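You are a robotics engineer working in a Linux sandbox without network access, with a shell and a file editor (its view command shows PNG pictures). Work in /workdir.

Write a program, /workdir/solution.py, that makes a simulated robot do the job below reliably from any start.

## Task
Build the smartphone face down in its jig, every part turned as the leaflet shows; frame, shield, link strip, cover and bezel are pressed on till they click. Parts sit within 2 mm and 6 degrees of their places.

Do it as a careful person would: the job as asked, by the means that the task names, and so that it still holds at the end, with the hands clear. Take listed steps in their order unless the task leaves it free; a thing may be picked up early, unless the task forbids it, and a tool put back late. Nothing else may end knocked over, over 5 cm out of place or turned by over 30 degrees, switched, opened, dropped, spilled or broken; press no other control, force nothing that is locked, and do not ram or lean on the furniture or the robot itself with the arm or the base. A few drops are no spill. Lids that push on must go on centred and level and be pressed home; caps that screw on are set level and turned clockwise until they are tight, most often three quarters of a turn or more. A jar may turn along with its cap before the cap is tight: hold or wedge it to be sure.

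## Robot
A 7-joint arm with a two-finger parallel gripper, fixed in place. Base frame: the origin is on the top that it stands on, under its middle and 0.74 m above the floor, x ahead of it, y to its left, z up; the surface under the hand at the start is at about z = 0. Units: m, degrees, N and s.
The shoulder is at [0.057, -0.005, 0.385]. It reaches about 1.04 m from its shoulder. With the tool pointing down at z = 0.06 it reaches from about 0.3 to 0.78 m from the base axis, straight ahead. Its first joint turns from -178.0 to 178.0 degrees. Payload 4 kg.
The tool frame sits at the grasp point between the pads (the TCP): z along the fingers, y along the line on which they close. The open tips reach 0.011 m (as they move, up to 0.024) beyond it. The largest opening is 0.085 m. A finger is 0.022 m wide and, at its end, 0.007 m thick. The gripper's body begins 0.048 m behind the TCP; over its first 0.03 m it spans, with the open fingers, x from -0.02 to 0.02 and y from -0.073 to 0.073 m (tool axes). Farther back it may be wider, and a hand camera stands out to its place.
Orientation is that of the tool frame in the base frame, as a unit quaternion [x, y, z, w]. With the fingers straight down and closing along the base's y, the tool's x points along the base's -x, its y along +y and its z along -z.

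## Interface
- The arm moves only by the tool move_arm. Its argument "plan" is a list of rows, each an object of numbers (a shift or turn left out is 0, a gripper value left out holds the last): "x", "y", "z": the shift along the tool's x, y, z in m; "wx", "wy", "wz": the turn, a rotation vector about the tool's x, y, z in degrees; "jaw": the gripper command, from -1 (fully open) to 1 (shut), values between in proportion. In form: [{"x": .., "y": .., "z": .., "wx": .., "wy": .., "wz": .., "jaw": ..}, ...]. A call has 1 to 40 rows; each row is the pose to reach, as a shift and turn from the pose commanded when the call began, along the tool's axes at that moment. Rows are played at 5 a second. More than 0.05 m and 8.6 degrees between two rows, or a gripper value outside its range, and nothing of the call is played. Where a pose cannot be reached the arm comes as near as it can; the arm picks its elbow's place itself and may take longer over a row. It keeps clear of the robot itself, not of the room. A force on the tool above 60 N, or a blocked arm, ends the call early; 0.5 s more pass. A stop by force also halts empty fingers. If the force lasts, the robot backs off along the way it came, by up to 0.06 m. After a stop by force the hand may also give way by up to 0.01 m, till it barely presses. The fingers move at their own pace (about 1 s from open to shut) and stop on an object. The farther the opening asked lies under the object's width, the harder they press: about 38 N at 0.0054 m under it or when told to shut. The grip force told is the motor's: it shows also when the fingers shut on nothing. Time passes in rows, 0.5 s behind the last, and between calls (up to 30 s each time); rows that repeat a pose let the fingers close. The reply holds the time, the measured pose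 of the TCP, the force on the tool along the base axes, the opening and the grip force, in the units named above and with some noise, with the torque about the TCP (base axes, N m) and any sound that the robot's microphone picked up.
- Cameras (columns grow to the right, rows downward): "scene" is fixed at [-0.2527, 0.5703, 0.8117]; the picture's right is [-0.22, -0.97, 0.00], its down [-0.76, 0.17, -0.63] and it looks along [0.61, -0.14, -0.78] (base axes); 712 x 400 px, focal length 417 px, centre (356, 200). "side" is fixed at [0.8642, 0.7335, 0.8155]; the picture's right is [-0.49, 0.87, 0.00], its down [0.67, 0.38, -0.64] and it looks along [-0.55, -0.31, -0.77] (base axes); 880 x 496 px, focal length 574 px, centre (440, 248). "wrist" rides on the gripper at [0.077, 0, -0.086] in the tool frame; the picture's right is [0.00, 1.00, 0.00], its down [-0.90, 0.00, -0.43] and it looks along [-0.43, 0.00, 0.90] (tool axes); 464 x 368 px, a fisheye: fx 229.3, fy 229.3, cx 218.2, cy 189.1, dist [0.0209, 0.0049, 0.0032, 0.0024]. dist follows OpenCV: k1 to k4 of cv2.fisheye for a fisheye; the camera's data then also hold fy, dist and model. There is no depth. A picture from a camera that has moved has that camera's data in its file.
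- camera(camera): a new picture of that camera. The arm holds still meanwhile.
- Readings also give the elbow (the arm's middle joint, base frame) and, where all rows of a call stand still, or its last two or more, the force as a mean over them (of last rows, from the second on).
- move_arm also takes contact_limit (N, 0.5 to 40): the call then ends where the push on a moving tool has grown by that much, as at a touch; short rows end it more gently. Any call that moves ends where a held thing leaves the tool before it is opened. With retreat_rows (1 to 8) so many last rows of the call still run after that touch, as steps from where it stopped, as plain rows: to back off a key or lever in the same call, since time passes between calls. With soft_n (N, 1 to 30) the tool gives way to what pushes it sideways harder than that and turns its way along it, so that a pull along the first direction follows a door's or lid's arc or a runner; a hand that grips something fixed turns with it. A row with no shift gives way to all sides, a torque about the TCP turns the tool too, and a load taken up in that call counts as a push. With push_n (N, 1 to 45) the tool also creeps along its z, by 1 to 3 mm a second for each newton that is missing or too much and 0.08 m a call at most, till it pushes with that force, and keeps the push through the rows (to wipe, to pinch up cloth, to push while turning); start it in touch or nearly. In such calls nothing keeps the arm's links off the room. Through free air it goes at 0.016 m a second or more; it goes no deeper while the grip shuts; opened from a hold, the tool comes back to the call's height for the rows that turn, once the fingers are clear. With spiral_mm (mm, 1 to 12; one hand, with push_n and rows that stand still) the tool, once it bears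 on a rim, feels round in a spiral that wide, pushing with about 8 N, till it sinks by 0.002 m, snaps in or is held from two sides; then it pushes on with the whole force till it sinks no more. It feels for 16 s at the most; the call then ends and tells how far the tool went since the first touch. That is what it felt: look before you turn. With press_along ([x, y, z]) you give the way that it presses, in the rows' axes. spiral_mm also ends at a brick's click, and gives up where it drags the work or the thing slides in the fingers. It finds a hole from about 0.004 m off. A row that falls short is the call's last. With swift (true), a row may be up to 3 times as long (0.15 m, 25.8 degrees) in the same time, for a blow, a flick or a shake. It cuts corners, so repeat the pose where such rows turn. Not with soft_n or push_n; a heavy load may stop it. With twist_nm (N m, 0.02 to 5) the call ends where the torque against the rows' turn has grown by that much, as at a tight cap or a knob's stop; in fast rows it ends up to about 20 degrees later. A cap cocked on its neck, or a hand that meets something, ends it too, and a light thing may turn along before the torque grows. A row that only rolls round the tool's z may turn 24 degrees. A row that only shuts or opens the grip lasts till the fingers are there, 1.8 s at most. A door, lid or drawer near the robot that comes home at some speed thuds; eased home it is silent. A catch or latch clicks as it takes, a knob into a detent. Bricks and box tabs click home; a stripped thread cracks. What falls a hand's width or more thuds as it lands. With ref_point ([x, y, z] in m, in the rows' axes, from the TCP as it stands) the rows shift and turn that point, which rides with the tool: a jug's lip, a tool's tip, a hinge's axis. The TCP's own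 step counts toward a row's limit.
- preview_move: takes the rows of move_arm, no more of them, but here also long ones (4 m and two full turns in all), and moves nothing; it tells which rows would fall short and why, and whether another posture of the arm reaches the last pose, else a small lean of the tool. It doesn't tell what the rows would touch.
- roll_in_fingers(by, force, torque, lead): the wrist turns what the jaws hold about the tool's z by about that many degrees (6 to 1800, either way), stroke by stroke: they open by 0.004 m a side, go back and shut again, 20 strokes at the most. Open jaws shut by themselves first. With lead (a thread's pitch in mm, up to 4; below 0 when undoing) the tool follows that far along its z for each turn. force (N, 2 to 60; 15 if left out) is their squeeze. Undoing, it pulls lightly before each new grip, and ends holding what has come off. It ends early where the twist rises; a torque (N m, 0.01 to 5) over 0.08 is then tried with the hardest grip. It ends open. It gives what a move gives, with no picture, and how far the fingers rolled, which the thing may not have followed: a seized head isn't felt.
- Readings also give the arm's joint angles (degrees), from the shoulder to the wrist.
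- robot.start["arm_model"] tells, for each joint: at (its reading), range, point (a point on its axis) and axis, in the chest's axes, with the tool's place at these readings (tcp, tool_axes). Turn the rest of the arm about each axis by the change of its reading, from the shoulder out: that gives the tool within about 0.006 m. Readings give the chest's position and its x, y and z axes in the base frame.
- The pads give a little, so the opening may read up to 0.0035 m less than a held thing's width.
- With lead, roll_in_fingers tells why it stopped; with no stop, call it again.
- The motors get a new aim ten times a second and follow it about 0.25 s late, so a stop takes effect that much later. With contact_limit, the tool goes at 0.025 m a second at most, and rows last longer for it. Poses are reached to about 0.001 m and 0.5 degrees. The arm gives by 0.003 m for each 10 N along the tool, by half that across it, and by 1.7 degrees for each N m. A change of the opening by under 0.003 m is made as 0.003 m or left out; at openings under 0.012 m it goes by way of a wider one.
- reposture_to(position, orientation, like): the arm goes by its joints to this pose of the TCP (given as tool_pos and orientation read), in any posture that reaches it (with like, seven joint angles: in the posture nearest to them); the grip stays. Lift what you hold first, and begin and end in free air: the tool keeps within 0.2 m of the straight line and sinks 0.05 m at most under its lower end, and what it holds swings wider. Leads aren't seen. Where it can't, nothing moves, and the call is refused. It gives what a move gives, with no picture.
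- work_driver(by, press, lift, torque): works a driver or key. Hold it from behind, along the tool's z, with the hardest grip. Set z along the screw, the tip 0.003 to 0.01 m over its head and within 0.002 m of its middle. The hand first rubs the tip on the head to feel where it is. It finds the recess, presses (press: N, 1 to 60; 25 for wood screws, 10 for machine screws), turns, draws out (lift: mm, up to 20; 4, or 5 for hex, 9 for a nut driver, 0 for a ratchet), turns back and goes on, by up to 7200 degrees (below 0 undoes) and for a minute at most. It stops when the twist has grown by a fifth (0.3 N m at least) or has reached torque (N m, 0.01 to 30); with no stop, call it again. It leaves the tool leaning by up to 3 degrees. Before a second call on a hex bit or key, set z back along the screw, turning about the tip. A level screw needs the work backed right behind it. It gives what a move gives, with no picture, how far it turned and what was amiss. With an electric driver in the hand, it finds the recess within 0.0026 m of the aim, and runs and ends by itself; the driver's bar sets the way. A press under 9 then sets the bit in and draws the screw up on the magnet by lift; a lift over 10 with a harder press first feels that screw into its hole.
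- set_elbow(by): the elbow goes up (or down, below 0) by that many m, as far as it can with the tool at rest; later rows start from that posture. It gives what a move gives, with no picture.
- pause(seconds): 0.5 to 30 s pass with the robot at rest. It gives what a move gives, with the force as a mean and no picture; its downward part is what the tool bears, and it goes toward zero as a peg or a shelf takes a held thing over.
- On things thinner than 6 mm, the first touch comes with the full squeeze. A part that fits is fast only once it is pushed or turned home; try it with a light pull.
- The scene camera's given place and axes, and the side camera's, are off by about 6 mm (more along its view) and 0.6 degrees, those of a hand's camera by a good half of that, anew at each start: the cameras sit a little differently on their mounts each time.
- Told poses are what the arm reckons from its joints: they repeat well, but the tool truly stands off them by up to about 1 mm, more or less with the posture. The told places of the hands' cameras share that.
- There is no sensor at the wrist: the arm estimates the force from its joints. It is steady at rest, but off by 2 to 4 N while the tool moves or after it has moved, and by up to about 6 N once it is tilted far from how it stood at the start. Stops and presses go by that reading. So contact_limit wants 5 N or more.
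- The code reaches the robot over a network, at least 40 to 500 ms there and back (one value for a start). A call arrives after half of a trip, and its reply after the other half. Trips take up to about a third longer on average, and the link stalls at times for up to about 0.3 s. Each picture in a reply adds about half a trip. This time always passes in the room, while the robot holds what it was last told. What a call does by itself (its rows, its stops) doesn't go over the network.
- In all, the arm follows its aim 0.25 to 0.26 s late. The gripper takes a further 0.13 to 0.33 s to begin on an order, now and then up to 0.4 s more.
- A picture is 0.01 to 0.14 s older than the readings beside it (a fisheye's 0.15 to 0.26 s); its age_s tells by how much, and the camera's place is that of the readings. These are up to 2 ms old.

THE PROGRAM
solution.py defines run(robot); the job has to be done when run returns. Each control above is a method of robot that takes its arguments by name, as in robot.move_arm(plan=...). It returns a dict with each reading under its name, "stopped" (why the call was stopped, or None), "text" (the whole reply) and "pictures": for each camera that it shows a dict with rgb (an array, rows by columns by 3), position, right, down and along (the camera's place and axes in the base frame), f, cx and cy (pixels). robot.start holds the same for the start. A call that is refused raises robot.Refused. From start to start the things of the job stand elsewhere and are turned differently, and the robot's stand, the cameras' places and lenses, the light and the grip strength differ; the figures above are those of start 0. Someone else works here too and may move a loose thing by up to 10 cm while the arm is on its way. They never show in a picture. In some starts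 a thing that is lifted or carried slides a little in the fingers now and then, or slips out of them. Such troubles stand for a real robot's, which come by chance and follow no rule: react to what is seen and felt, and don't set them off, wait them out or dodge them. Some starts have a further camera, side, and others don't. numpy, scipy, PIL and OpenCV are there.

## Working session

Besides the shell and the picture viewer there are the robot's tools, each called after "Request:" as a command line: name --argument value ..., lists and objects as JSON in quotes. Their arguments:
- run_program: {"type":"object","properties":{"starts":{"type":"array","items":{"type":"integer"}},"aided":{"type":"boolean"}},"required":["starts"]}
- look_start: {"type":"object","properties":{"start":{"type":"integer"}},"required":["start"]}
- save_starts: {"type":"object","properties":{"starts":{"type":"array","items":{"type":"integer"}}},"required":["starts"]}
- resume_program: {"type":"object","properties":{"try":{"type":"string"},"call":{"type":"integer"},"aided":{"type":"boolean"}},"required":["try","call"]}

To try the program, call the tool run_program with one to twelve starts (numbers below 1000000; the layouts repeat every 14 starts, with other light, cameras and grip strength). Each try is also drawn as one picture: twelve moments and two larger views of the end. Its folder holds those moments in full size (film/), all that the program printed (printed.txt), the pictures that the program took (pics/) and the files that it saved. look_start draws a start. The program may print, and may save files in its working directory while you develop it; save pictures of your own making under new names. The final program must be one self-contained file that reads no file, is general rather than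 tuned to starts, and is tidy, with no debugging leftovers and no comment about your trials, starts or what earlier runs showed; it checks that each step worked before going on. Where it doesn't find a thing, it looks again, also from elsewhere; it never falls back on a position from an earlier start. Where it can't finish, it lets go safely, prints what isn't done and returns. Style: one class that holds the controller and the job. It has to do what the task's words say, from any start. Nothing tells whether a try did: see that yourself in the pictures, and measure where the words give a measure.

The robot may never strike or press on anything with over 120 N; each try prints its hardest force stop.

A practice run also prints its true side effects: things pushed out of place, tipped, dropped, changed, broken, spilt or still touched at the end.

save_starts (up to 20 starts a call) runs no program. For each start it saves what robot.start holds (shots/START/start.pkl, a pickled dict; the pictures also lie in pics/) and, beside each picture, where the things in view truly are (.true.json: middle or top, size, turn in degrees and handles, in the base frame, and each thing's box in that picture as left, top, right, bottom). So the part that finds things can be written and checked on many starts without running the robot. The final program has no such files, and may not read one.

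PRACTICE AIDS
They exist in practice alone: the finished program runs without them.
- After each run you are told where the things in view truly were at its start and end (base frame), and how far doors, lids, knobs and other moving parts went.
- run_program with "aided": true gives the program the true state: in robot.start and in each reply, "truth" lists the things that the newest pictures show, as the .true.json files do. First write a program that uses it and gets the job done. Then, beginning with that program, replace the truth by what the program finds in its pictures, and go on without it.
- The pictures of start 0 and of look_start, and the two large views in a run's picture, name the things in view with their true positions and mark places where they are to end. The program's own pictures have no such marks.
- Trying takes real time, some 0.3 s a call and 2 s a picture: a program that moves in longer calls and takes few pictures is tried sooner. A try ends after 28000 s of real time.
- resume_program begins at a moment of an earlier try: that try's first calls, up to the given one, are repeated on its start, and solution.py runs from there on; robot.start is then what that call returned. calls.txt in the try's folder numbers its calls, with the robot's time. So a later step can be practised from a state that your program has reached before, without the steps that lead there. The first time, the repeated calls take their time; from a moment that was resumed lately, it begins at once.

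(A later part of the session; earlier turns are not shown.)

```bash
cd /workdir; cat src/00_head.py src/10_init.py
```

```text
"""Builds the smartphone in its jig, in the order and the turn that the leaflet shows."""
import contextlib
import functools
import itertools

import cv2
import numpy as np
from scipy.spatial.transform import Rotation

MM = 1e-3
DEG = np.pi / 180

# Typical look of each surface, and how far its hue may stray.
COLOURS = {
    'table': ((130, 157, 138), .06), 'tray': ((86, 108, 148), .11), 'dark': ((60, 61, 61), .09),
    'grey': ((175, 177, 178), .06), 'white': ((225, 222, 212), .06), 'red': ((190, 75, 63), .2),
    'orange': ((215, 145, 85), .15), 'yellow': ((222, 192, 62), .18), 'gold': ((215, 185, 85), .2),
    'copper': ((200, 120, 65), .19), 'teal': ((68, 142, 128), .13), 'green': ((60, 108, 74), .14),
    'blue': ((50, 80, 128), .15), 'slate': ((85, 85, 85), .07), 'steel': ((110, 110, 110), .08),
}

# The stands that are moulded into the small tray, by the part that each is made for: (x, y, width, length) in mm.
STANDS = {
    'battery': (-95, 48, 43, 46), 'main board': (-5, 62, 43, 21), 'shield': (68, 62, 15, 16),
    'bezel': (-80, -14, 25, 12), 'loudspeaker': (-10, 0, 12, 12), 'charging board': (44, 0, 16, 12),
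    'link strip': (108, -28, 8, 60), 'earpiece': (-108, -62, 17, 12), 'gold camera': (-58, -62, 10, 12),
    'silver camera': (-10, -62, 12, 12), 'motor': (40, -62, 10, 12),
}

# Each thing is a stack of plates: (x, y, width, length, bottom, top, colour), in mm from the middle of
# its underside, with y toward the top end of the phone. A length of 0 makes the plate a disc.
MODELS = {
    'jig': [(0, 0, 100, 166, 0, 13.3, 'slate'), (0, 0, 48, 112, 13.3, 20, 'red')]
    + [(a * 32.4, b * 57, 3.6, 20, 13.3, 26, 'white') for a in (-1, 1) for b in (-1, 1)]
    + [(a * 24.2, b * 65.3, 13, 3.4, 13.3, 26, 'white') for a in (-1, 1) for b in (-1, 1)],
    'display': [(0, 0, 60, 126, 0, 3, 'dark'), (0, 0, 55.3, 121.3, 3, 3, 'grey'), (0, 2.8, 46.5, 54.8, 3, 3, 'orange'),
                (0, -46.9, 22.2, 20.3, 3, 3, 'orange'), (0, -45, 9, 7.2, 3, 3, 'dark'), (0, 54.2, 5.8, 0, 3, 3, 'dark')],
    'frame': [(0, 0, 60, 126, 0, 2.5, 'grey')]
    + [(a * 17.7, -14.35, 8.8, 46.2, 2.5, 2.5, 'yellow') for a in (-1, 1)]
    + [(a * 27.55, 0, 1.6, 123.4, 2.5, 5, 'dark') for a in (-1, 1)]
    + [(0, y, 53.5, 1.6, 2.5, 5, 'dark') for y in (-60.9, -43.3, 14.6, 43.7, 60.9)]
    + [(x, y, 1.6, 16, 2.5, 5, 'dark') for x, y in ((-10.35, -52.1), (12.4, -52.1), (-4.45, 52.3), (10.6, 52.3))],
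    'motor': [(0, 0, 12.7, 14.8, 0, 5.8, 'grey'), (0, 0, 8.8, 0, 5.8, 5.8, 'red')],
    'charging board': [(0, 0, 20.1, 14.8, 0, 3, 'blue'), (-1.1, -4, 8.7, 6.8, 3, 4.7, 'grey'),
                       (0, 4.2, 10.1, 4, 3, 4.5, 'dark'), (0, 4.2, 8, 1.4, 4.5, 4.5, 'gold')],
    'loudspeaker': [(0, 0, 14.8, 14.8, 0, 5.7, 'dark'), (0, 0, 10.7, 11.3, 5.7, 5.7, 'grey'),
                    (0, 0, 7.6, 8.3, 5.7, 5.7, 'dark')],
    'silver camera': [(0, 0, 14.5, 14.6, 0, 5.4, 'grey'), (0, 0, 11, 0, 5.4, 7.2, 'dark')],
    'gold camera': [(0, 0, 12.6, 14.6, 0, 5.2, 'gold'), (0, 0, 8.2, 0, 5.2, 7, 'dark')],
    'earpiece': [(0, 0, 20.7, 14.7, 0, 6, 'white'), (0, 0, 14.5, 4.8, 6, 6, 'dark')],
    'main board': [(0, 0, 52.3, 26.2, 0, 3.5, 'green'), (-15.6, 0, 15.6, 16.6, 3.5, 5.6, 'dark'),
                   (3, 4.5, 8, 9.2, 3.5, 4.2, 'dark'), (17, -3, 13.8, 13.8, 3.5, 4.4, 'grey'),
                   (1, -8.5, 10.1, 4, 3.5, 4.5, 'dark'), (1, -8.5, 8, 1.4, 4.5, 4.5, 'gold')],
    'battery': [(0, 0, 52.1, 54.7, 0, 5, 'dark'), (0, 23, 51.8, 8.7, 5, 5, 'yellow')],
    'shield': [(0, 0, 18.5, 19.5, 0, 2.8, 'copper')],
    'link strip': [(0, 0, 10, 62.6, 0, 1.5, 'orange')] + [(0, b * 34.1, 11.8, 5.8, 0, 2.4, 'grey') for b in (-1, 1)],
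    'cover': [(0, 0, 60, 126, 0, 9, 'teal'), (10.6, 52.3, 27, 11, 9, 11, 'dark')],
    'bezel': [(0, 0, 30.1, 14.1, 0, 4.2, 'dark')] + [(a * 7.5, 0, 10.3, 0, 4.2, 4.2, 'steel') for a in (-1, 1)]
    + [(a * 7.5, 0, 8.2, 0, 4.2, 4.2, 'dark') for a in (-1, 1)],
    'small tray': [(0, 0, 300, 210, 0, 4, 'tray')] + [(*stand, 4, 11, 'tray') for stand in STANDS.values()]
    + [(a * 147.5, 0, 5, 210, 0, 11, 'tray') for a in (-1, 1)] + [(0, b * 102.5, 300, 5, 0, 11, 'tray') for b in (-1, 1)],
    'large tray': [(0, 0, 300, 190, 0, 4, 'tray'), (0, 0, 50, 116, 4, 11, 'tray'), (92, 0, 50, 116, 4, 11, 'tray')]
    + [(a * 147.5, 0, 5, 190, 0, 11, 'tray') for a in (-1, 1)] + [(0, b * 92.5, 300, 5, 0, 11, 'tray') for b in (-1, 1)],
}

# The steps: each part, what it is set on, and where on that (mm). All parts are turned as the jig is.
# The link strip only clicks with free room beneath it, so the main board waits on the battery till it has.
STEPS = (
    ('display', 'jig', (0, 0, 20)),
    ('frame', 'display', (0, 0, 3)),
    ('motor', 'frame', (20, -52.1, 2.5)),
    ('charging board', 'frame', (1, -52.1, 2.5)),
    ('loudspeaker', 'frame', (-18.95, -52.1, 2.5)),
    ('silver camera', 'frame', (19.05, 52.3, 2.5)),
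    ('gold camera', 'frame', (3.05, 52.3, 2.5)),
    ('earpiece', 'frame', (-16, 52.3, 2.5)),
    ('battery', 'frame', (0, -14.3, 2.5)),
    ('main board', 'battery', (0, 12, 5)),
    ('shield', 'main board', (-15.6, 0, 4.7)),
    ('link strip', 'main board', (1, -42.8, 4.8)),
    ('main board', 'frame', (0, 29.15, 2.5)),
    ('cover', 'frame', (0, 0, 2.5)),
    ('bezel', 'cover', (10.6, 52.3, 9.4)),
)
TRAYS = ('small tray', 'large tray')
PARTS = tuple(dict.fromkeys(step[0] for step in STEPS))
# In how many turns a thing looks the same.
SYMMETRY = {'loudspeaker': 4, 'silver camera': 4, 'motor': 2, 'gold camera': 2, 'earpiece': 2, 'shield': 2,
            'link strip': 2, 'bezel': 2, 'small tray': 2, 'large tray': 2}
# How high a part's sides are, where that is more than its lowest plate (mm).
FLANKS = {'charging board': 4.6, 'link strip': 1.5}
CLICKING = ('frame', 'shield', 'link strip', 'cover', 'bezel')
# The ways in which a small part may come to lie, as turns from upright: on its face, or on one of its edges.
TUMBLES = ((0, 180, 0), (90, 0, 0), (-90, 0, 0), (0, 90, 0), (0, -90, 0))

FACE_DOWN = np.diag([-1.0, 1.0, -1.0, 1.0])
CAMERA = np.array([.077, 0, -.086])
SIGHT = np.array([-np.sin(17 * DEG), 0, np.cos(17 * DEG)])
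PAD = np.array([0, 0, .02])
CRUISE = .048  # the height that clears all things on the bench
PLAY = .008  # how much wider than a part the fingers open to take it
RELEASE = .004  # and to let go of it
PUSH_OPENING = .03  # the opening at which one finger of a leaning hand stands out enough to push
BLUNT = .0023  # the end of a finger that has no pad
HOVER = .0015  # how far above its seat a part rests before it clicks
SMALL = .035  # the length up to which a part can turn over as it falls
AWKWARD = 6  # the cost from which a grip is worth preparing for
LEAFLET = np.array([.21, .1485, .002])
CORNERS = np.array(list(itertools.product((-1, 1), repeat=3)))


class Trouble(Exception):
    """A step went wrong in a way that a new attempt may mend."""


class OutOfReach(Trouble):
    """The arm cannot get to a pose."""


class Stuck(Exception):
    """The job cannot go on."""


class PhoneBuilder:
    """The controller of the arm and the job that it does."""

    def __init__(self, robot):
        self.robot = robot
        self.attitudes = {name: self.build_attitudes(name) for name in MODELS}
        self.models = {name: attitudes[0] for name, attitudes in self.attitudes.items()}
        self.poses = {}
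        self.seats = {name: (base, place) for name, base, place in reversed(STEPS)}
        self.fitted, self.astray = set(), set()
        self.failed_holds, self.shoved, self.overview = [], [], []
        self.table = 0.0
        self.snaps = 0
        self.cameras = [name for name in robot.start['pictures'] if name != 'wrist']
        self.held = self.held_width = self.grip = self.leaflet = None
        self.mount = np.eye(4)
        self.balance = np.ones(3, np.float32)
        chain, chest = robot.start['arm_model'], np.array(robot.start['chest position'])
        axes = np.array(chain['axis'])
        self.chain = list(zip(np.array(chain['point']) + chest, axes / np.linalg.norm(axes, axis=1)[:, None],
                              np.radians(chain['at'])))
        self.limits = np.radians(chain['range'])
        self.chain_end = self.pose(chain['tcp'] + chest, Rotation.from_matrix(np.transpose(chain['tool_axes'])).as_rotvec())
        self.shoulder = np.append(self.chain[0][0][:2], chest[2])
        self.note(robot.start)
        self.aim = self.tool
```

```bash
cd /workdir; cat src/20_vision.py
```

```text
    # ------------------------------------------------------------------ geometry

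    @staticmethod
    def pose(position=(0, 0, 0), turn=(0, 0, 0)):
        """A 4 x 4 pose from a position and a rotation vector."""
        matrix = np.eye(4)
        matrix[:3, :3] = cv2.Rodrigues(np.array(turn, float))[0]
        matrix[:3, 3] = position
        return matrix

    @staticmethod
    def apply(pose, points):
        return points @ pose[:3, :3].T + pose[:3, 3]

    @staticmethod
    def turn_of(pose):
        return Rotation.from_matrix(pose[:3, :3]).as_rotvec()

    @staticmethod
    def yaw_of(pose):
        return np.arctan2(pose[1, 0] - pose[0, 1], pose[0, 0] + pose[1, 1])

    @staticmethod
    def tilt_of(pose):
        return np.arccos(min(1, abs(pose[2, 2])))

    def level(self, pose):
        return self.pose(pose[:3, 3], (0, 0, self.yaw_of(pose)))

    def shifted(self, pose, shift):
        return self.pose(shift) @ pose

    def gap(self, first, second):
        """The shift and the turn that lead from the first pose to the second, along the axes of the first."""
        between = np.linalg.inv(first) @ second
        return between[:3, 3], self.turn_of(between)

    # ------------------------------------------------------------------ models

    def build_attitudes(self, name):
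        """A model of a thing for each way in which it can lie, upright first. Its 'frame' is the thing's own axes."""
        upright = dict(self.build_model(MODELS[name]), frame=np.eye(4), flank=FLANKS.get(name, MODELS[name][0][5]) * MM)
        attitudes = [upright]
        solids = [plate for plate in MODELS[name] if plate[5] > plate[4]]
        for turn in TUMBLES if upright['size'].max() < SMALL else ():
            frame = self.pose(turn=np.radians(turn)).round()
            middles = self.apply(frame, upright['middles'])
            halves = abs(self.apply(frame, np.array([(plate[2], plate[3] or plate[2], plate[5] - plate[4]) for plate in solids]))) * MM / 2
            frame[:3, 3] = -np.append(middles[0, :2], (middles - halves)[:, 2].min())
            plates = [(x, y, 2 * a, 2 * b, z - c, z + c, plate[6])
                      for (x, y, z), (a, b, c), plate in zip((middles + frame[:3, 3]) / MM, halves / MM, solids)]
            attitudes.append(dict(self.build_model(plates), frame=frame, flank=plates[0][5] * MM))
        return attitudes

    def build_model(self, plates):
        """Turns a stack of plates into boxes, and into sample points on the edges that show from above."""
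        shape = np.array([plate[:6] for plate in plates], float) * MM
        disc = shape[:, 3] == 0
        shape[disc, 3] = shape[disc, 2]
        half = shape[:, 2:4] / 2
        solid = shape[:, 5] > shape[:, 4]
        model = dict(shape=shape, disc=disc, colours=[plate[6] for plate in plates],
                     size=np.append(2 * (abs(shape[:, :2]) + half).max(0), shape[:, 5].max()),
                     middles=np.c_[shape[:, :2], shape[:, 4:6].mean(1)][solid],
                     halves=np.c_[half * np.where(disc, .8, 1)[:, None], (shape[:, 5] - shape[:, 4]) / 2][solid])
        spacing = np.clip(model['size'][:2].mean() / 40, .7 * MM, 4 * MM)
        points, normals, owners = [], [], []
        for index, middle in enumerate(shape[:, :2]):
            if disc[index]:
                angles = np.linspace(0, 2 * np.pi, int(2 * np.pi * half[index, 0] / spacing) + 4, endpoint=False)
                outward = np.c_[np.cos(angles), np.sin(angles)]
                rim = outward * half[index]
            else:
                rim, outward = [], []
                for normal in np.array([(1, 0), (-1, 0), (0, 1), (0, -1)]):
                    side = abs(normal[::-1]) * half[index]
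                    run = .88 * side.sum() - .5 * MM
                    for share in np.linspace(-1, 1, int(2 * run / spacing) + 1) if run > spacing / 2 else ():
                        rim.append(normal * half[index] + abs(normal[::-1]) * run * share)
                        outward.append(normal)
            points += list(middle + np.array(rim))
            normals += list(outward)
            owners += [index] * len(rim)
        points, normals, owners = np.array(points), np.array(normals, float), np.array(owners)
        inner = self.top_plate(model, points - .25 * MM * normals)
        outer = self.top_plate(model, points + .25 * MM * normals)
        names = np.array(model['colours'] + [''])
        keep = (inner == owners) & (names[inner] != names[outer]) & ((outer < 0) | (shape[outer, 5] <= shape[inner, 5]))
        inner, outer = inner[keep], outer[keep]
        rgb = np.array([COLOURS[name][0] for name in model['colours']], float)
        step = (rgb[outer] - rgb[inner]) * (outer >= 0)[:, None]
        model.update(points=np.c_[points[keep], shape[inner, 5]], normals=np.c_[normals[keep], np.zeros(keep.sum())],
                     feet=np.where(outer < 0, shape[inner, 4], shape[outer, 5]), inner=names[inner], outline=outer < 0,
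                     step=step / np.maximum(np.linalg.norm(step, axis=1), 1)[:, None])
        return model

    @staticmethod
    def top_plate(model, points):
        """For each point of the plan view, the index of the plate that shows there, or -1."""
        order = np.argsort(model['shape'][:, 5], kind='stable')[::-1]
        x, y, width, length = model['shape'][order, :4].T
        across, along = ((points[..., :1] - x) * 2 / width) ** 2, ((points[..., 1:] - y) * 2 / length) ** 2
        inside = np.where(model['disc'][order], across + along, np.maximum(across, along)) <= 1
        return np.where(inside.any(-1), order[inside.argmax(-1)], -1)

    def boxes_of(self, name, pose):
        return pose, self.models[name]['middles'], self.models[name]['halves']

    @staticmethod
    def tip_reach(width):
        """How far the finger tips stand beyond the grasp point at an opening."""
        return np.sqrt((57.5 * MM) ** 2 - (width / 2 - 5.5 * MM) ** 2) - 33.2 * MM

    def hand_boxes(self, tool, width):
        """The fingers, their links and the gripper's body."""
        tip, inner = self.tip_reach(width), width / 2
        near, far = min(inner, .012), inner + .043
        middles = [(0, 0, -.098)]
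        halves = [(.038, .04, .05)]
        for side in (-1, 1):
            middles += [(0, side * (inner + .0035), tip - .019), (0, side * (inner + .011), tip - .036),
                        (0, side * (near + far) / 2, tip - .068)]
            halves += [(.011, .0035, .019), (.012, .011, .014), (.02, (far - near) / 2, .024)]
        return tool, np.array(middles), np.array(halves)

    def hidden(self, points, eye, bodies, margin=0.0):
        """Which of the points lie behind one of the bodies (pose, box middles, box half sizes), seen from the eye."""
        result = np.zeros(len(points), bool)
        for pose, middles, halves in bodies if len(points) else ():
            back = np.linalg.inv(pose)
            start = self.apply(back, points)
            ray = self.apply(back, eye) - start
            ray[abs(ray) < 1e-9] = 1e-9
            grown = halves + (margin, margin, 0)
            low = (middles - grown - start[:, None]) / ray[:, None]
            high = (middles + grown - start[:, None]) / ray[:, None]
            enter, leave = np.minimum(low, high).max(2), np.maximum(low, high).min(2)
            result |= (leave > np.maximum(enter, 0) + .002).any(1)
        return result

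    # ------------------------------------------------------------------ pictures

    def view_of(self, picture, hand=None):
        view = dict(picture, image=picture['rgb'] * (self.balance if hand else np.float32(1)), hand=hand, mounted=np.eye(4))
        view['mounted'][:3] = np.c_[picture['right'], picture['down'], picture['along'], picture['position']]
        return view

    def eye_of(self, view):
        return view['mounted'] @ self.mount if view['hand'] else view['mounted']

    def project(self, view, points):
        """The pixels of points in the base frame, and whether they are in the picture."""
        eye = self.eye_of(view)
        local = (points - eye[:3, 3]) @ eye[:3, :3]
        radius = np.hypot(local[..., 0], local[..., 1]) + 1e-12
        angle = np.arctan2(radius, local[..., 2])
        if view.get('model') == 'fisheye':
            scale = angle * np.polyval(np.append(view['dist'][::-1], 1), angle ** 2) / radius
        else:
            scale = 1 / np.maximum(local[..., 2], 1e-3)
        pixels = local[..., :2] * scale[..., None] * (view['f'], view.get('fy', view['f'])) + (view['cx'], view['cy'])
        rows, columns = view['image'].shape[:2]
        inside = (pixels > 3).all(-1) & (pixels < (columns - 4, rows - 4)).all(-1) & (angle < 57 * DEG)
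        return pixels, inside

    @staticmethod
    def sample(view, pixels):
        flat = pixels.reshape(len(pixels), -1, 2).astype(np.float32)
        values = cv2.remap(view['image'], flat, None, cv2.INTER_CUBIC, borderMode=cv2.BORDER_REPLICATE)
        return values.reshape(pixels.shape[:-1] + (3,))

    @staticmethod
    def hue_of(rgb):
        red, green, blue = np.moveaxis(np.asarray(rgb, np.float32), -1, 0)
        mean = (red + green + blue) / 3 + 12
        return np.stack([(red - green) / mean, ((red + green) / 2 - blue) / mean], -1) * .7

    def likeness(self, rgb, colour, lenience=1.0):
        """How well pixels match a colour, from 0 to 1. Bright metal loses its hue in a highlight."""
        typical, spread = COLOURS[colour]
        match = 1 / (1 + (((self.hue_of(rgb) - self.hue_of(typical)) / (spread * lenience)) ** 2).sum(-1) ** 2 / 2)
        light = rgb.mean(-1)
        if colour == 'dark':
            return match * np.clip((135 - light) / 55, 0, 1)
        if colour == 'slate':
            return match * np.clip((185 - light) / 50, 0, 1)
        if colour == 'steel':
            return match * np.clip((light - 40) / 40, 0, 1)
        if colour in ('grey', 'white'):
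            return match * np.clip((light - 60) / 55, 0, 1)
        if colour in ('gold', 'copper'):
            return np.maximum(match, np.clip((light - 190) / 40, 0, 1) * np.clip((rgb[..., 0] - rgb[..., 2]) / 30, 0, 1))
        return match

    # ------------------------------------------------------------------ fitting a model to pictures

    def match_edges(self, name, pose, view, reach, bodies):
        """Looks for each visible edge point of a model within reach pixels of where the pose puts it.

        Returns the points, how the edge's pixel offset grows as they move, the offsets found and their weights.
        """
        model, eye = self.models[name], self.eye_of(view)[:3, 3]
        normals = model['normals'] @ pose[:3, :3].T
        tops = self.apply(pose, model['points'])
        feet = self.apply(pose, np.c_[model['points'][:, :2], model['feet']])
        facing = ((eye - tops) * normals).sum(1) > 0
        black = np.isin(model['inner'], ('dark', 'slate', 'tray'))
        points = np.where((facing & black)[:, None], feet, tops)
        pixels, inside = self.project(view, points)
        slope = np.stack([self.project(view, points + axis)[0] - pixels for axis in np.eye(3) * 1e-5], -1) / 1e-5
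        along = np.einsum('nij,nj->ni', slope, np.cross(pose[:3, 2], normals))
        along /= np.linalg.norm(along, axis=1)[:, None]
        across = along[:, ::-1] * (-1, 1)
        gradient = np.einsum('ni,nij->nj', across, slope)
        flank = abs((gradient * (tops - feet)).sum(1)) * (facing & ~black)
        trust = np.where(flank > 3.5, .25, np.exp(-(flank / .8) ** 2))
        seen = inside & (trust > .1) & ~self.hidden(points + normals * .1 * MM, eye, [self.boxes_of(name, pose)])
        seen[seen] = ~self.hidden(points[seen], eye, bodies, .6 * MM)
        if view['hand']:
            seen[seen] = ~self.hidden(points[seen], eye, [view['hand']], -.6 * MM if name == self.held else 2 * MM)
        if not seen.any():
            return np.zeros((0, 3)), np.zeros((0, 3)), np.zeros(0), np.zeros(0), np.zeros(0)
        offsets = np.arange(-reach - 2, reach + 2.01, .25)
        lines = pixels[seen, None] + across[seen, None] * offsets[:, None]
        profile = sum(self.sample(view, lines + along[seen, None] * side) for side in (-1, 0, 1)) / 3
        change = profile[:, 12:-4] - profile[:, 4:-12]
        strength = np.where(model['outline'][seen, None], np.linalg.norm(change, axis=2),
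                            np.einsum('nsc,nc->ns', change, model['step'][seen]))
        belongs = np.zeros(strength.shape)
        for colour in set(model['inner'][seen]):
            rows = model['inner'][seen] == colour
            within, beyond = self.likeness(profile[rows, 2:-14], colour), self.likeness(profile[rows, 14:-2], colour)
            belongs[rows] = .25 + .75 * np.clip(within * (1.4 - beyond), 0, 1)
        offsets = offsets[8:-8]
        peak = np.zeros(strength.shape, bool)
        peak[:, 1:-1] = (strength[:, 1:-1] >= strength[:, :-2]) & (strength[:, 1:-1] > strength[:, 2:])
        merit = peak * np.sqrt(np.maximum(strength, 0)) * belongs * np.exp(-.5 * (offsets / reach) ** 2)
        rows, best = np.arange(len(merit)), np.clip(merit.argmax(1), 1, len(offsets) - 2)
        before, at, after = (strength[rows, best + k] for k in (-1, 0, 1))
        found = offsets[best] + .125 * np.clip((after - before) / np.maximum(2 * at - before - after, 1e-6), -1, 1)
        clear = peak[rows, best] * np.clip((at - 6) / 22, 0, 1) * np.sqrt(belongs[rows, best])
        return points[seen], gradient[seen], found, clear * trust[seen], trust[seen]

    def fit(self, name, pose, views, spread, reaches=(6, 4, 3, 2, 2), bodies=(), calibrate=False):
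        """Moves a pose till the model's edges lie on those in the views; with calibrate, the hand camera too.

        spread tells how far it may be off: along its x, y and z in mm, then about them in degrees.
        Returns the pose and the share of the visible edges that agree with it.
        """
        prior = 1 / (np.array(spread) * np.repeat((MM, DEG), 3)) ** 2
        if calibrate:
            prior = np.r_[prior, [(5 * MM) ** -2] * 3, [(.5 * DEG) ** -2] * 3]
        centre = self.pose((0, 0, self.models[name]['points'][:, 2].mean()))
        first = now = pose @ centre
        share = 0.0
        for reach in reaches:
            terms = []
            for view in views:
                points, gradient, *rest = self.match_edges(name, now @ np.linalg.inv(centre), view, reach, bodies)
                moves = [np.c_[gradient @ frame[:3, :3], np.cross(points - frame[:3, 3], gradient) @ frame[:3, :3]]
                         for frame in (now, self.eye_of(view))]
                terms.append((np.c_[moves[0], -moves[1]][:, :len(prior)], *rest))
            jacobian, found, weight, trust = map(np.concatenate, zip(*terms))
            if trust.sum() < 12:
                return pose, 0.0
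            strayed = np.concatenate(self.gap(first, now) + self.gap(np.eye(4), self.mount))[:len(prior)]
            step = np.zeros(len(prior))
            for scale in np.array([.5, .35, .25, .25]) * reach:
                weighted = jacobian.T * (weight / (1 + ((found - jacobian @ step) / scale) ** 2))
                step = np.linalg.solve(weighted @ jacobian + np.diag(prior), weighted @ found - prior * strayed)
            now = now @ self.pose(step[:3], step[3:6])
            if calibrate:
                self.mount = self.mount @ self.pose(step[6:9], step[9:])
            share = (weight * (abs(found - jacobian @ step) < .8)).sum() / trust.sum()
        return now @ np.linalg.inv(centre), share

    def colour_score(self, name, pose, views, bodies=()):
        """How well the colours on a thing's top agree with the views, from 0 to 1."""
        model = self.models[name]
        grid = np.stack(np.meshgrid(*[np.linspace(-.46, .46, 31) * side for side in model['size'][:2]]), -1).reshape(-1, 2)
        plates = self.top_plate(model, grid)
        points = self.apply(pose, np.c_[grid, model['shape'][plates, 5] + .1 * MM])[plates >= 0]
        colours = np.array(model['colours'])[plates[plates >= 0]]
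        matches, in_sight = {colour: [] for colour in set(colours)}, 0
        for view in views:
            eye = self.eye_of(view)[:3, 3]
            pixels, seen = self.project(view, points)
            seen &= ~self.hidden(points, eye, [view['hand']] if view['hand'] else [])
            in_sight += seen.sum()
            seen &= ~self.hidden(points, eye, bodies)
            rgb = self.sample(view, pixels[None])[0]
            for colour in matches:
                matches[colour] += list(self.likeness(rgb[seen & (colours == colour)], colour, 1.3 if colour == 'dark' else 1.1))
        means = [(np.mean(values), len(values)) for values in matches.values() if values]
        if not means:
            return 0.0
        means, counts = np.array(means).T
        return float(np.exp(np.average(np.log(means + .02), weights=np.sqrt(counts))) * min(1, 2 * counts.sum() / in_sight))

    def plan_view(self, view, centre, radius, height, cell):
        """The picture as seen straight from above on a level plane, and where it shows that plane."""
        steps = np.arange(-radius, radius, cell)
        points = np.stack(np.broadcast_arrays(centre[0] + steps[None], centre[1] + steps[:, None], height), -1)
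        pixels, seen = self.project(view, points)
        if view['hand']:
            coarse = points[::4, ::4]
            blocked = self.hidden(coarse.reshape(-1, 3), self.eye_of(view)[:3, 3], [view['hand']], 2 * MM)
            seen &= ~np.kron(blocked.reshape(coarse.shape[:2]), np.ones((4, 4), bool))[:len(steps), :len(steps)]
        return self.sample(view, pixels), seen, points

    def candidates(self, name, view, centre, radius, height, count=3):
        """The likeliest level poses of a thing with its top near a height, by its pattern of colours: (score, pose)."""
        model = self.models[name]
        size = model['size']
        cell = max(.9 * MM, size[:2].mean() / 45)
        span = np.hypot(*size[:2]) / 2 + 4 * cell
        rgb, seen, points = self.plan_view(view, centre, radius + span, height, cell)
        colours = sorted(set(model['colours']))
        maps = {colour: np.where(seen, self.likeness(rgb, colour), .25).astype(np.float32) for colour in colours}
        reach = int(span / cell)
        grid = np.stack(np.meshgrid(*[np.arange(-reach, reach + 1) * cell] * 2), -1)
        best = yaws = 0
        for yaw in np.arange(0, 360, 8 if size[:2].max() > .04 else 15) * DEG:
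            local = grid @ self.pose(turn=(0, 0, yaw))[:2, :2]
            plates = self.top_plate(model, local)
            beyond = (abs(local) - size[:2] / 2).max(-1)
            ring = (beyond > cell) & (beyond < 4 * cell)
            total = weights = 0
            for colour in colours:
                own = np.append(np.array(model['colours']) == colour, False)[plates]
                other = (ring | (plates >= 0)) & ~own
                if own.any():
                    kernel = (own / own.sum() - .7 * other / other.sum()).astype(np.float32)
                    weight = own.sum() ** .25
                    total = total + weight * np.log(np.maximum(cv2.matchTemplate(maps[colour], kernel, cv2.TM_CCORR), 0) + .05)
                    weights += weight
            score = np.exp(total / weights)
            yaws, best = np.where(score > best, yaw, yaws), np.maximum(score, best)
        found = []
        for _ in range(count):
            row, column = np.unravel_index(best.argmax(), best.shape)
            place = points[row + reach, column + reach] - (0, 0, model['points'][:, 2].mean())
            found.append((float(best[row, column]), self.pose(place, (0, 0, yaws[row, column]))))
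            cv2.circle(best, (int(column), int(row)), int(size[:2].min() / cell * .6) + 1, 0, -1)
        return found
```

```bash
cd /workdir; cat src/30_arm.py
```

```text
    # ------------------------------------------------------------------ the arm's reach

    def forward(self, joints):
        """The tool's pose at these joint angles, and a point and the axis of each joint."""
        pose, points, axes = np.eye(4), [], []
        for (point, axis, zero), angle in zip(self.chain, joints):
            points.append(self.apply(pose, point))
            axes.append(pose[:3, :3] @ axis)
            step = self.pose(turn=axis * (angle - zero))
            step[:3, 3] = point - step[:3, :3] @ point
            pose = pose @ step
        return pose @ self.chain_end, np.array(points), np.array(axes)

    def wrist_of(self, tool):
        """Where the wrist's middle is, seen from the shoulder."""
        return tool[..., :3, 3] - .3095 * tool[..., :3, 2] - self.shoulder

    def postures(self, tool):
        """Joint angles with the elbow up that reach a pose clear of their stops and of the leaflet, best first."""
        wrist = self.wrist_of(tool)
        if not .247 < np.linalg.norm(wrist) < .729:
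            return
        bearing, free = np.arctan2(wrist[1], wrist[0]), [0, 1, 3, 4, 5, 6]
        for swivel in np.array([0, -.3, .3, -.6, -.9]) * (1 if bearing > 0 else -1):
            joints = np.array([bearing, .6, swivel, 1.6, 0, .9, self.yaw_of(tool @ FACE_DOWN) - bearing + np.pi])
            for _ in range(40):
                pose, points, axes = self.forward(joints)
                error = np.r_[tool[:3, 3] - pose[:3, 3], .3 * cv2.Rodrigues(tool[:3, :3] @ pose[:3, :3].T)[0].ravel()]
                if np.linalg.norm(error) < 1e-4:
                    joints = (joints + np.pi) % (2 * np.pi) - np.pi
                    inside = (joints > self.limits[:, 0] + 3 * DEG) & (joints < self.limits[:, 1] - 3 * DEG)
                    if inside.all() and self.leaflet_gap(joints) > .025:
                        yield joints
                    break
                jacobian = np.c_[np.cross(axes, pose[:3, 3] - points), .3 * axes].T[:, free]
                step = jacobian.T @ np.linalg.solve(jacobian @ jacobian.T + 1e-5 * np.eye(6), error)
                joints[free] += step * min(1, .4 / abs(step).max())
                joints[3] = max(joints[3], .05)

    def reaches(self, tool):
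        """Whether the arm can take up a pose. Near the base, the robot is asked whether it would meet itself."""
        if next(self.postures(tool), None) is None:
            return False
        if np.linalg.norm(tool[:2, 3]) > .42:
            return True
        try:
            verdict = self.robot.preview_move(plan=self.rows_to([tool]))['text']
        except self.robot.Refused:
            return False
        return 'every row is in reach' in verdict or 'another posture' in verdict

    def leaflet_gap(self, joints):
        """How far the forearm, the hand and its camera stay from the leaflet."""
        if self.leaflet is None:
            return 1.0
        tool, points, _ = self.forward(joints)
        wrist = self.wrist_of(tool) + self.shoulder
        balls = np.r_[np.linspace(points[3], wrist, 5), np.linspace(wrist, self.apply(tool, np.array([0, 0, -.02])), 6),
                      [self.apply(tool, CAMERA)]]
        beyond = abs(self.apply(np.linalg.inv(self.leaflet), balls)) - LEAFLET
        return (np.linalg.norm(np.maximum(beyond, 0), axis=1) - np.r_[[.05] * 5, [.06] * 6, .03]).min()

    def hand_points(self, width):
        """The corners of the hand and of its camera, along the tool's axes."""
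        _, middles, halves = self.hand_boxes(None, width)
        return np.r_[(middles[:, None] + halves[:, None] * CORNERS).reshape(-1, 3), CAMERA + .022 * CORNERS]

    def corners_of(self, name):
        return (CORNERS + (0, 0, 1)) * self.models[name]['size'] / 2

    def load_points(self, tool):
        """The corners of the hand and of what it holds."""
        points = self.hand_points(self.width)
        if self.held:
            points = np.r_[points, self.apply(self.grip, self.corners_of(self.held))]
        return self.apply(tool, points)

    def lowest(self, tool):
        return self.load_points(tool)[:, 2].min() - self.table

    def lifted(self, tool):
        """The pose, raised as far as it takes to pass over all that lies on the table."""
        return self.shifted(tool, (0, 0, max(0, CRUISE - self.lowest(tool))))

    # ------------------------------------------------------------------ moving

    def note(self, reply):
        self.tool = self.pose(reply['tool_pos'], Rotation.from_quat(reply['orientation']).as_rotvec())
        self.joints = np.radians(reply['joint angles'])
        self.width, self.force = reply['width'], np.array(reply.get('mean force', reply['force']))
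        self.reply = reply
        if self.held:
            self.place(self.held, self.tool @ self.grip)

    def command(self, control, **arguments):
        """Uses one of the robot's controls and keeps the readings that come back."""
        try:
            self.note(getattr(self.robot, control)(**arguments))
        except self.robot.Refused as refusal:
            raise OutOfReach(f'{control} was refused: {refusal}') from None
        self.snaps += self.reply['text'].count('snap')
        if self.reply['stopped']:
            self.aim = self.tool
        if self.held and (self.reply['gripper_force'] < 1.5 or self.width < self.held_width - 1.5 * MM):
            name, self.held = self.held, None
            self.let_lie(name)
            self.astray.add(name)
            raise Trouble(f'the {name} slipped out of the fingers')

    def rows_to(self, poses):
        return [dict(zip(('x', 'y', 'z', 'wx', 'wy', 'wz'), np.r_[shift, turn / DEG].tolist()))
                for shift, turn in (self.gap(self.aim, pose) for pose in poses)]

    def follow(self, poses, **options):
        """Moves the tool through poses, one for each row, and keeps track of the pose that the arm is aiming at."""
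        self.command('move_arm', plan=self.rows_to(poses), **options)
        if not self.reply['stopped']:
            self.aim = poses[-1]
            if np.linalg.norm(self.gap(self.tool, self.aim)[0]) > .008 + .0006 * np.linalg.norm(self.force):
                self.aim = self.tool

    def glide(self, target, step=.025, rest=0, **options):
        """Moves the tool in a straight line, by a step for each row, and lets it rest there for some rows."""
        shift, turn = self.gap(self.aim, target)
        count = min(40 - rest, int(max(np.linalg.norm(shift) / step, np.linalg.norm(turn) / (7 * DEG))) + 1)
        shares = np.minimum(np.arange(1, count + rest + 1) / count, 1)
        self.follow([self.aim @ self.pose(shift * share, turn * share) for share in shares], **options)

    def settle(self, target, tolerance=.3 * MM, tries=3):
        """Corrects the aim till the readings agree with the target."""
        for _ in range(tries):
            shift, turn = self.gap(self.tool, target)
            if np.linalg.norm(shift) < tolerance and np.linalg.norm(turn) < .4 * DEG:
                return
            self.glide(self.aim @ self.pose(.8 * shift, .8 * turn), rest=3)

    def swing(self, target, splits=3):
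        """Goes to a pose by the joints, in several hops where one would sag or graze the leaflet."""
        for goal in itertools.islice(self.postures(target), 3):
            path = np.linspace(self.joints, goal, 9)[1:-1]
            points = np.vstack([self.load_points(self.forward(joints)[0]) for joints in path])
            sags = points[:, 2].min() < self.table + .032 or self.headroom(points, self.held).min() < .005
            grazes = min(self.leaflet_gap(joints) for joints in path) < .015
            if splits and (sags or grazes):
                middle = self.lifted(self.forward(path[3])[0])
                if grazes:
                    middle = self.shifted(middle, .08 * self.leaflet[:3, 2])
                for spread in (0, .2, .4):
                    stop = self.shifted(middle, spread * middle[:3, 3] * (1, 1, 0))
                    if self.reaches(stop):
                        self.swing(stop, splits - 1)
                        return self.swing(target, splits - 1)
            try:
                self.command('reposture_to', position=target[:3, 3].tolist(), like=np.degrees(goal).tolist(),
                             orientation=Rotation.from_matrix(target[:3, :3]).as_quat().tolist())
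            except OutOfReach:
                continue
            if self.reply['stopped'] or np.linalg.norm(self.gap(self.tool, target)[0]) > 5 * MM:
                self.aim = self.tool
                raise Trouble(f'the arm did not arrive: {self.reply["stopped"]}')
            self.aim = target
            return
        raise OutOfReach('the arm finds no way there')

    def rise(self):
        """Goes straight up to cruising height."""
        if self.lowest(self.tool) < CRUISE - 3 * MM:
            self.glide(self.lifted(self.aim), step=.01)

    def climb(self, height):
        """Goes well up, with the elbow on top, from where the arm can turn every way."""
        self.glide(self.shifted(self.aim, (0, 0, max(0, height - self.lowest(self.aim)))))
        if abs(self.joints[2]) > 35 * DEG:
            self.command('set_elbow', by=.3)

    def travel(self, target):
        """Goes to cruising height over a pose, by a higher way where there is no low one."""
        self.rise()
        goal = self.lifted(target)
        try:
            self.swing(goal)
        except OutOfReach:
            self.climb(.16)
            self.swing(self.shifted(goal, (0, 0, .11)))
            self.glide(goal)
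            if np.linalg.norm(self.gap(self.tool, goal)[0]) > 5 * MM:
                raise

    def open_to(self, width):
        self.command('move_arm', plan=[{'jaw': float(np.clip(1 - width / .0425, -1, 1))}])

    # ------------------------------------------------------------------ looking

    def picture(self):
        """A picture from the hand camera, taken once the arm has come to rest."""
        self.command('pause', seconds=.5)
        picture = self.robot.camera(camera='wrist')['pictures']['wrist']
        return self.view_of(picture, self.hand_boxes(self.tool, self.width))

    def outward(self, point):
        """The axis to turn about so that fingers over a point lean away from the arm's base."""
        way = (point - self.shoulder)[:2]
        return np.array([way[1], -way[0], 0]) / np.linalg.norm(way)

    def spin_of(self, tool):
        """Roughly the last joint's angle at a pose."""
        wrist = self.wrist_of(tool)
        return (self.yaw_of(tool @ FACE_DOWN) - np.arctan2(wrist[1], wrist[0])) % (2 * np.pi) - np.pi

    def look_at(self, point, distance, side=0, spin=None):
        """Takes a picture of a point, from some degrees to one side, with the last joint near an angle."""
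        spin = self.joints[6] if spin is None else spin
        sight = CAMERA + distance * self.pose(turn=(side * DEG, 0, 0))[:3, :3] @ SIGHT
        options = []
        for yaw, lean in itertools.product(range(0, 360, 10), (0, 12, 24, 36, 48, -12, -24)):
            tool = self.pose(turn=self.outward(point) * lean * DEG) @ self.pose(turn=(0, 0, yaw * DEG)) @ FACE_DOWN
            tool = self.lifted(self.shifted(tool, point - self.apply(tool, sight)))
            eye = self.apply(tool, CAMERA) - point
            slant = max(0, np.arccos(eye[2] / np.linalg.norm(eye)) - 28 * DEG)
            options.append((abs(lean) * DEG + 1.5 * slant + .2 * abs(self.spin_of(tool) - spin), tool))
        tools = (tool for _, tool in sorted(options, key=lambda option: option[0]) if self.reaches(tool))
        for tool in itertools.islice(tools, 0, 40, 3):
            with contextlib.suppress(OutOfReach):
                self.travel(tool)
                return dict(self.picture(), middle=point)
        raise OutOfReach('no place to look from')
```

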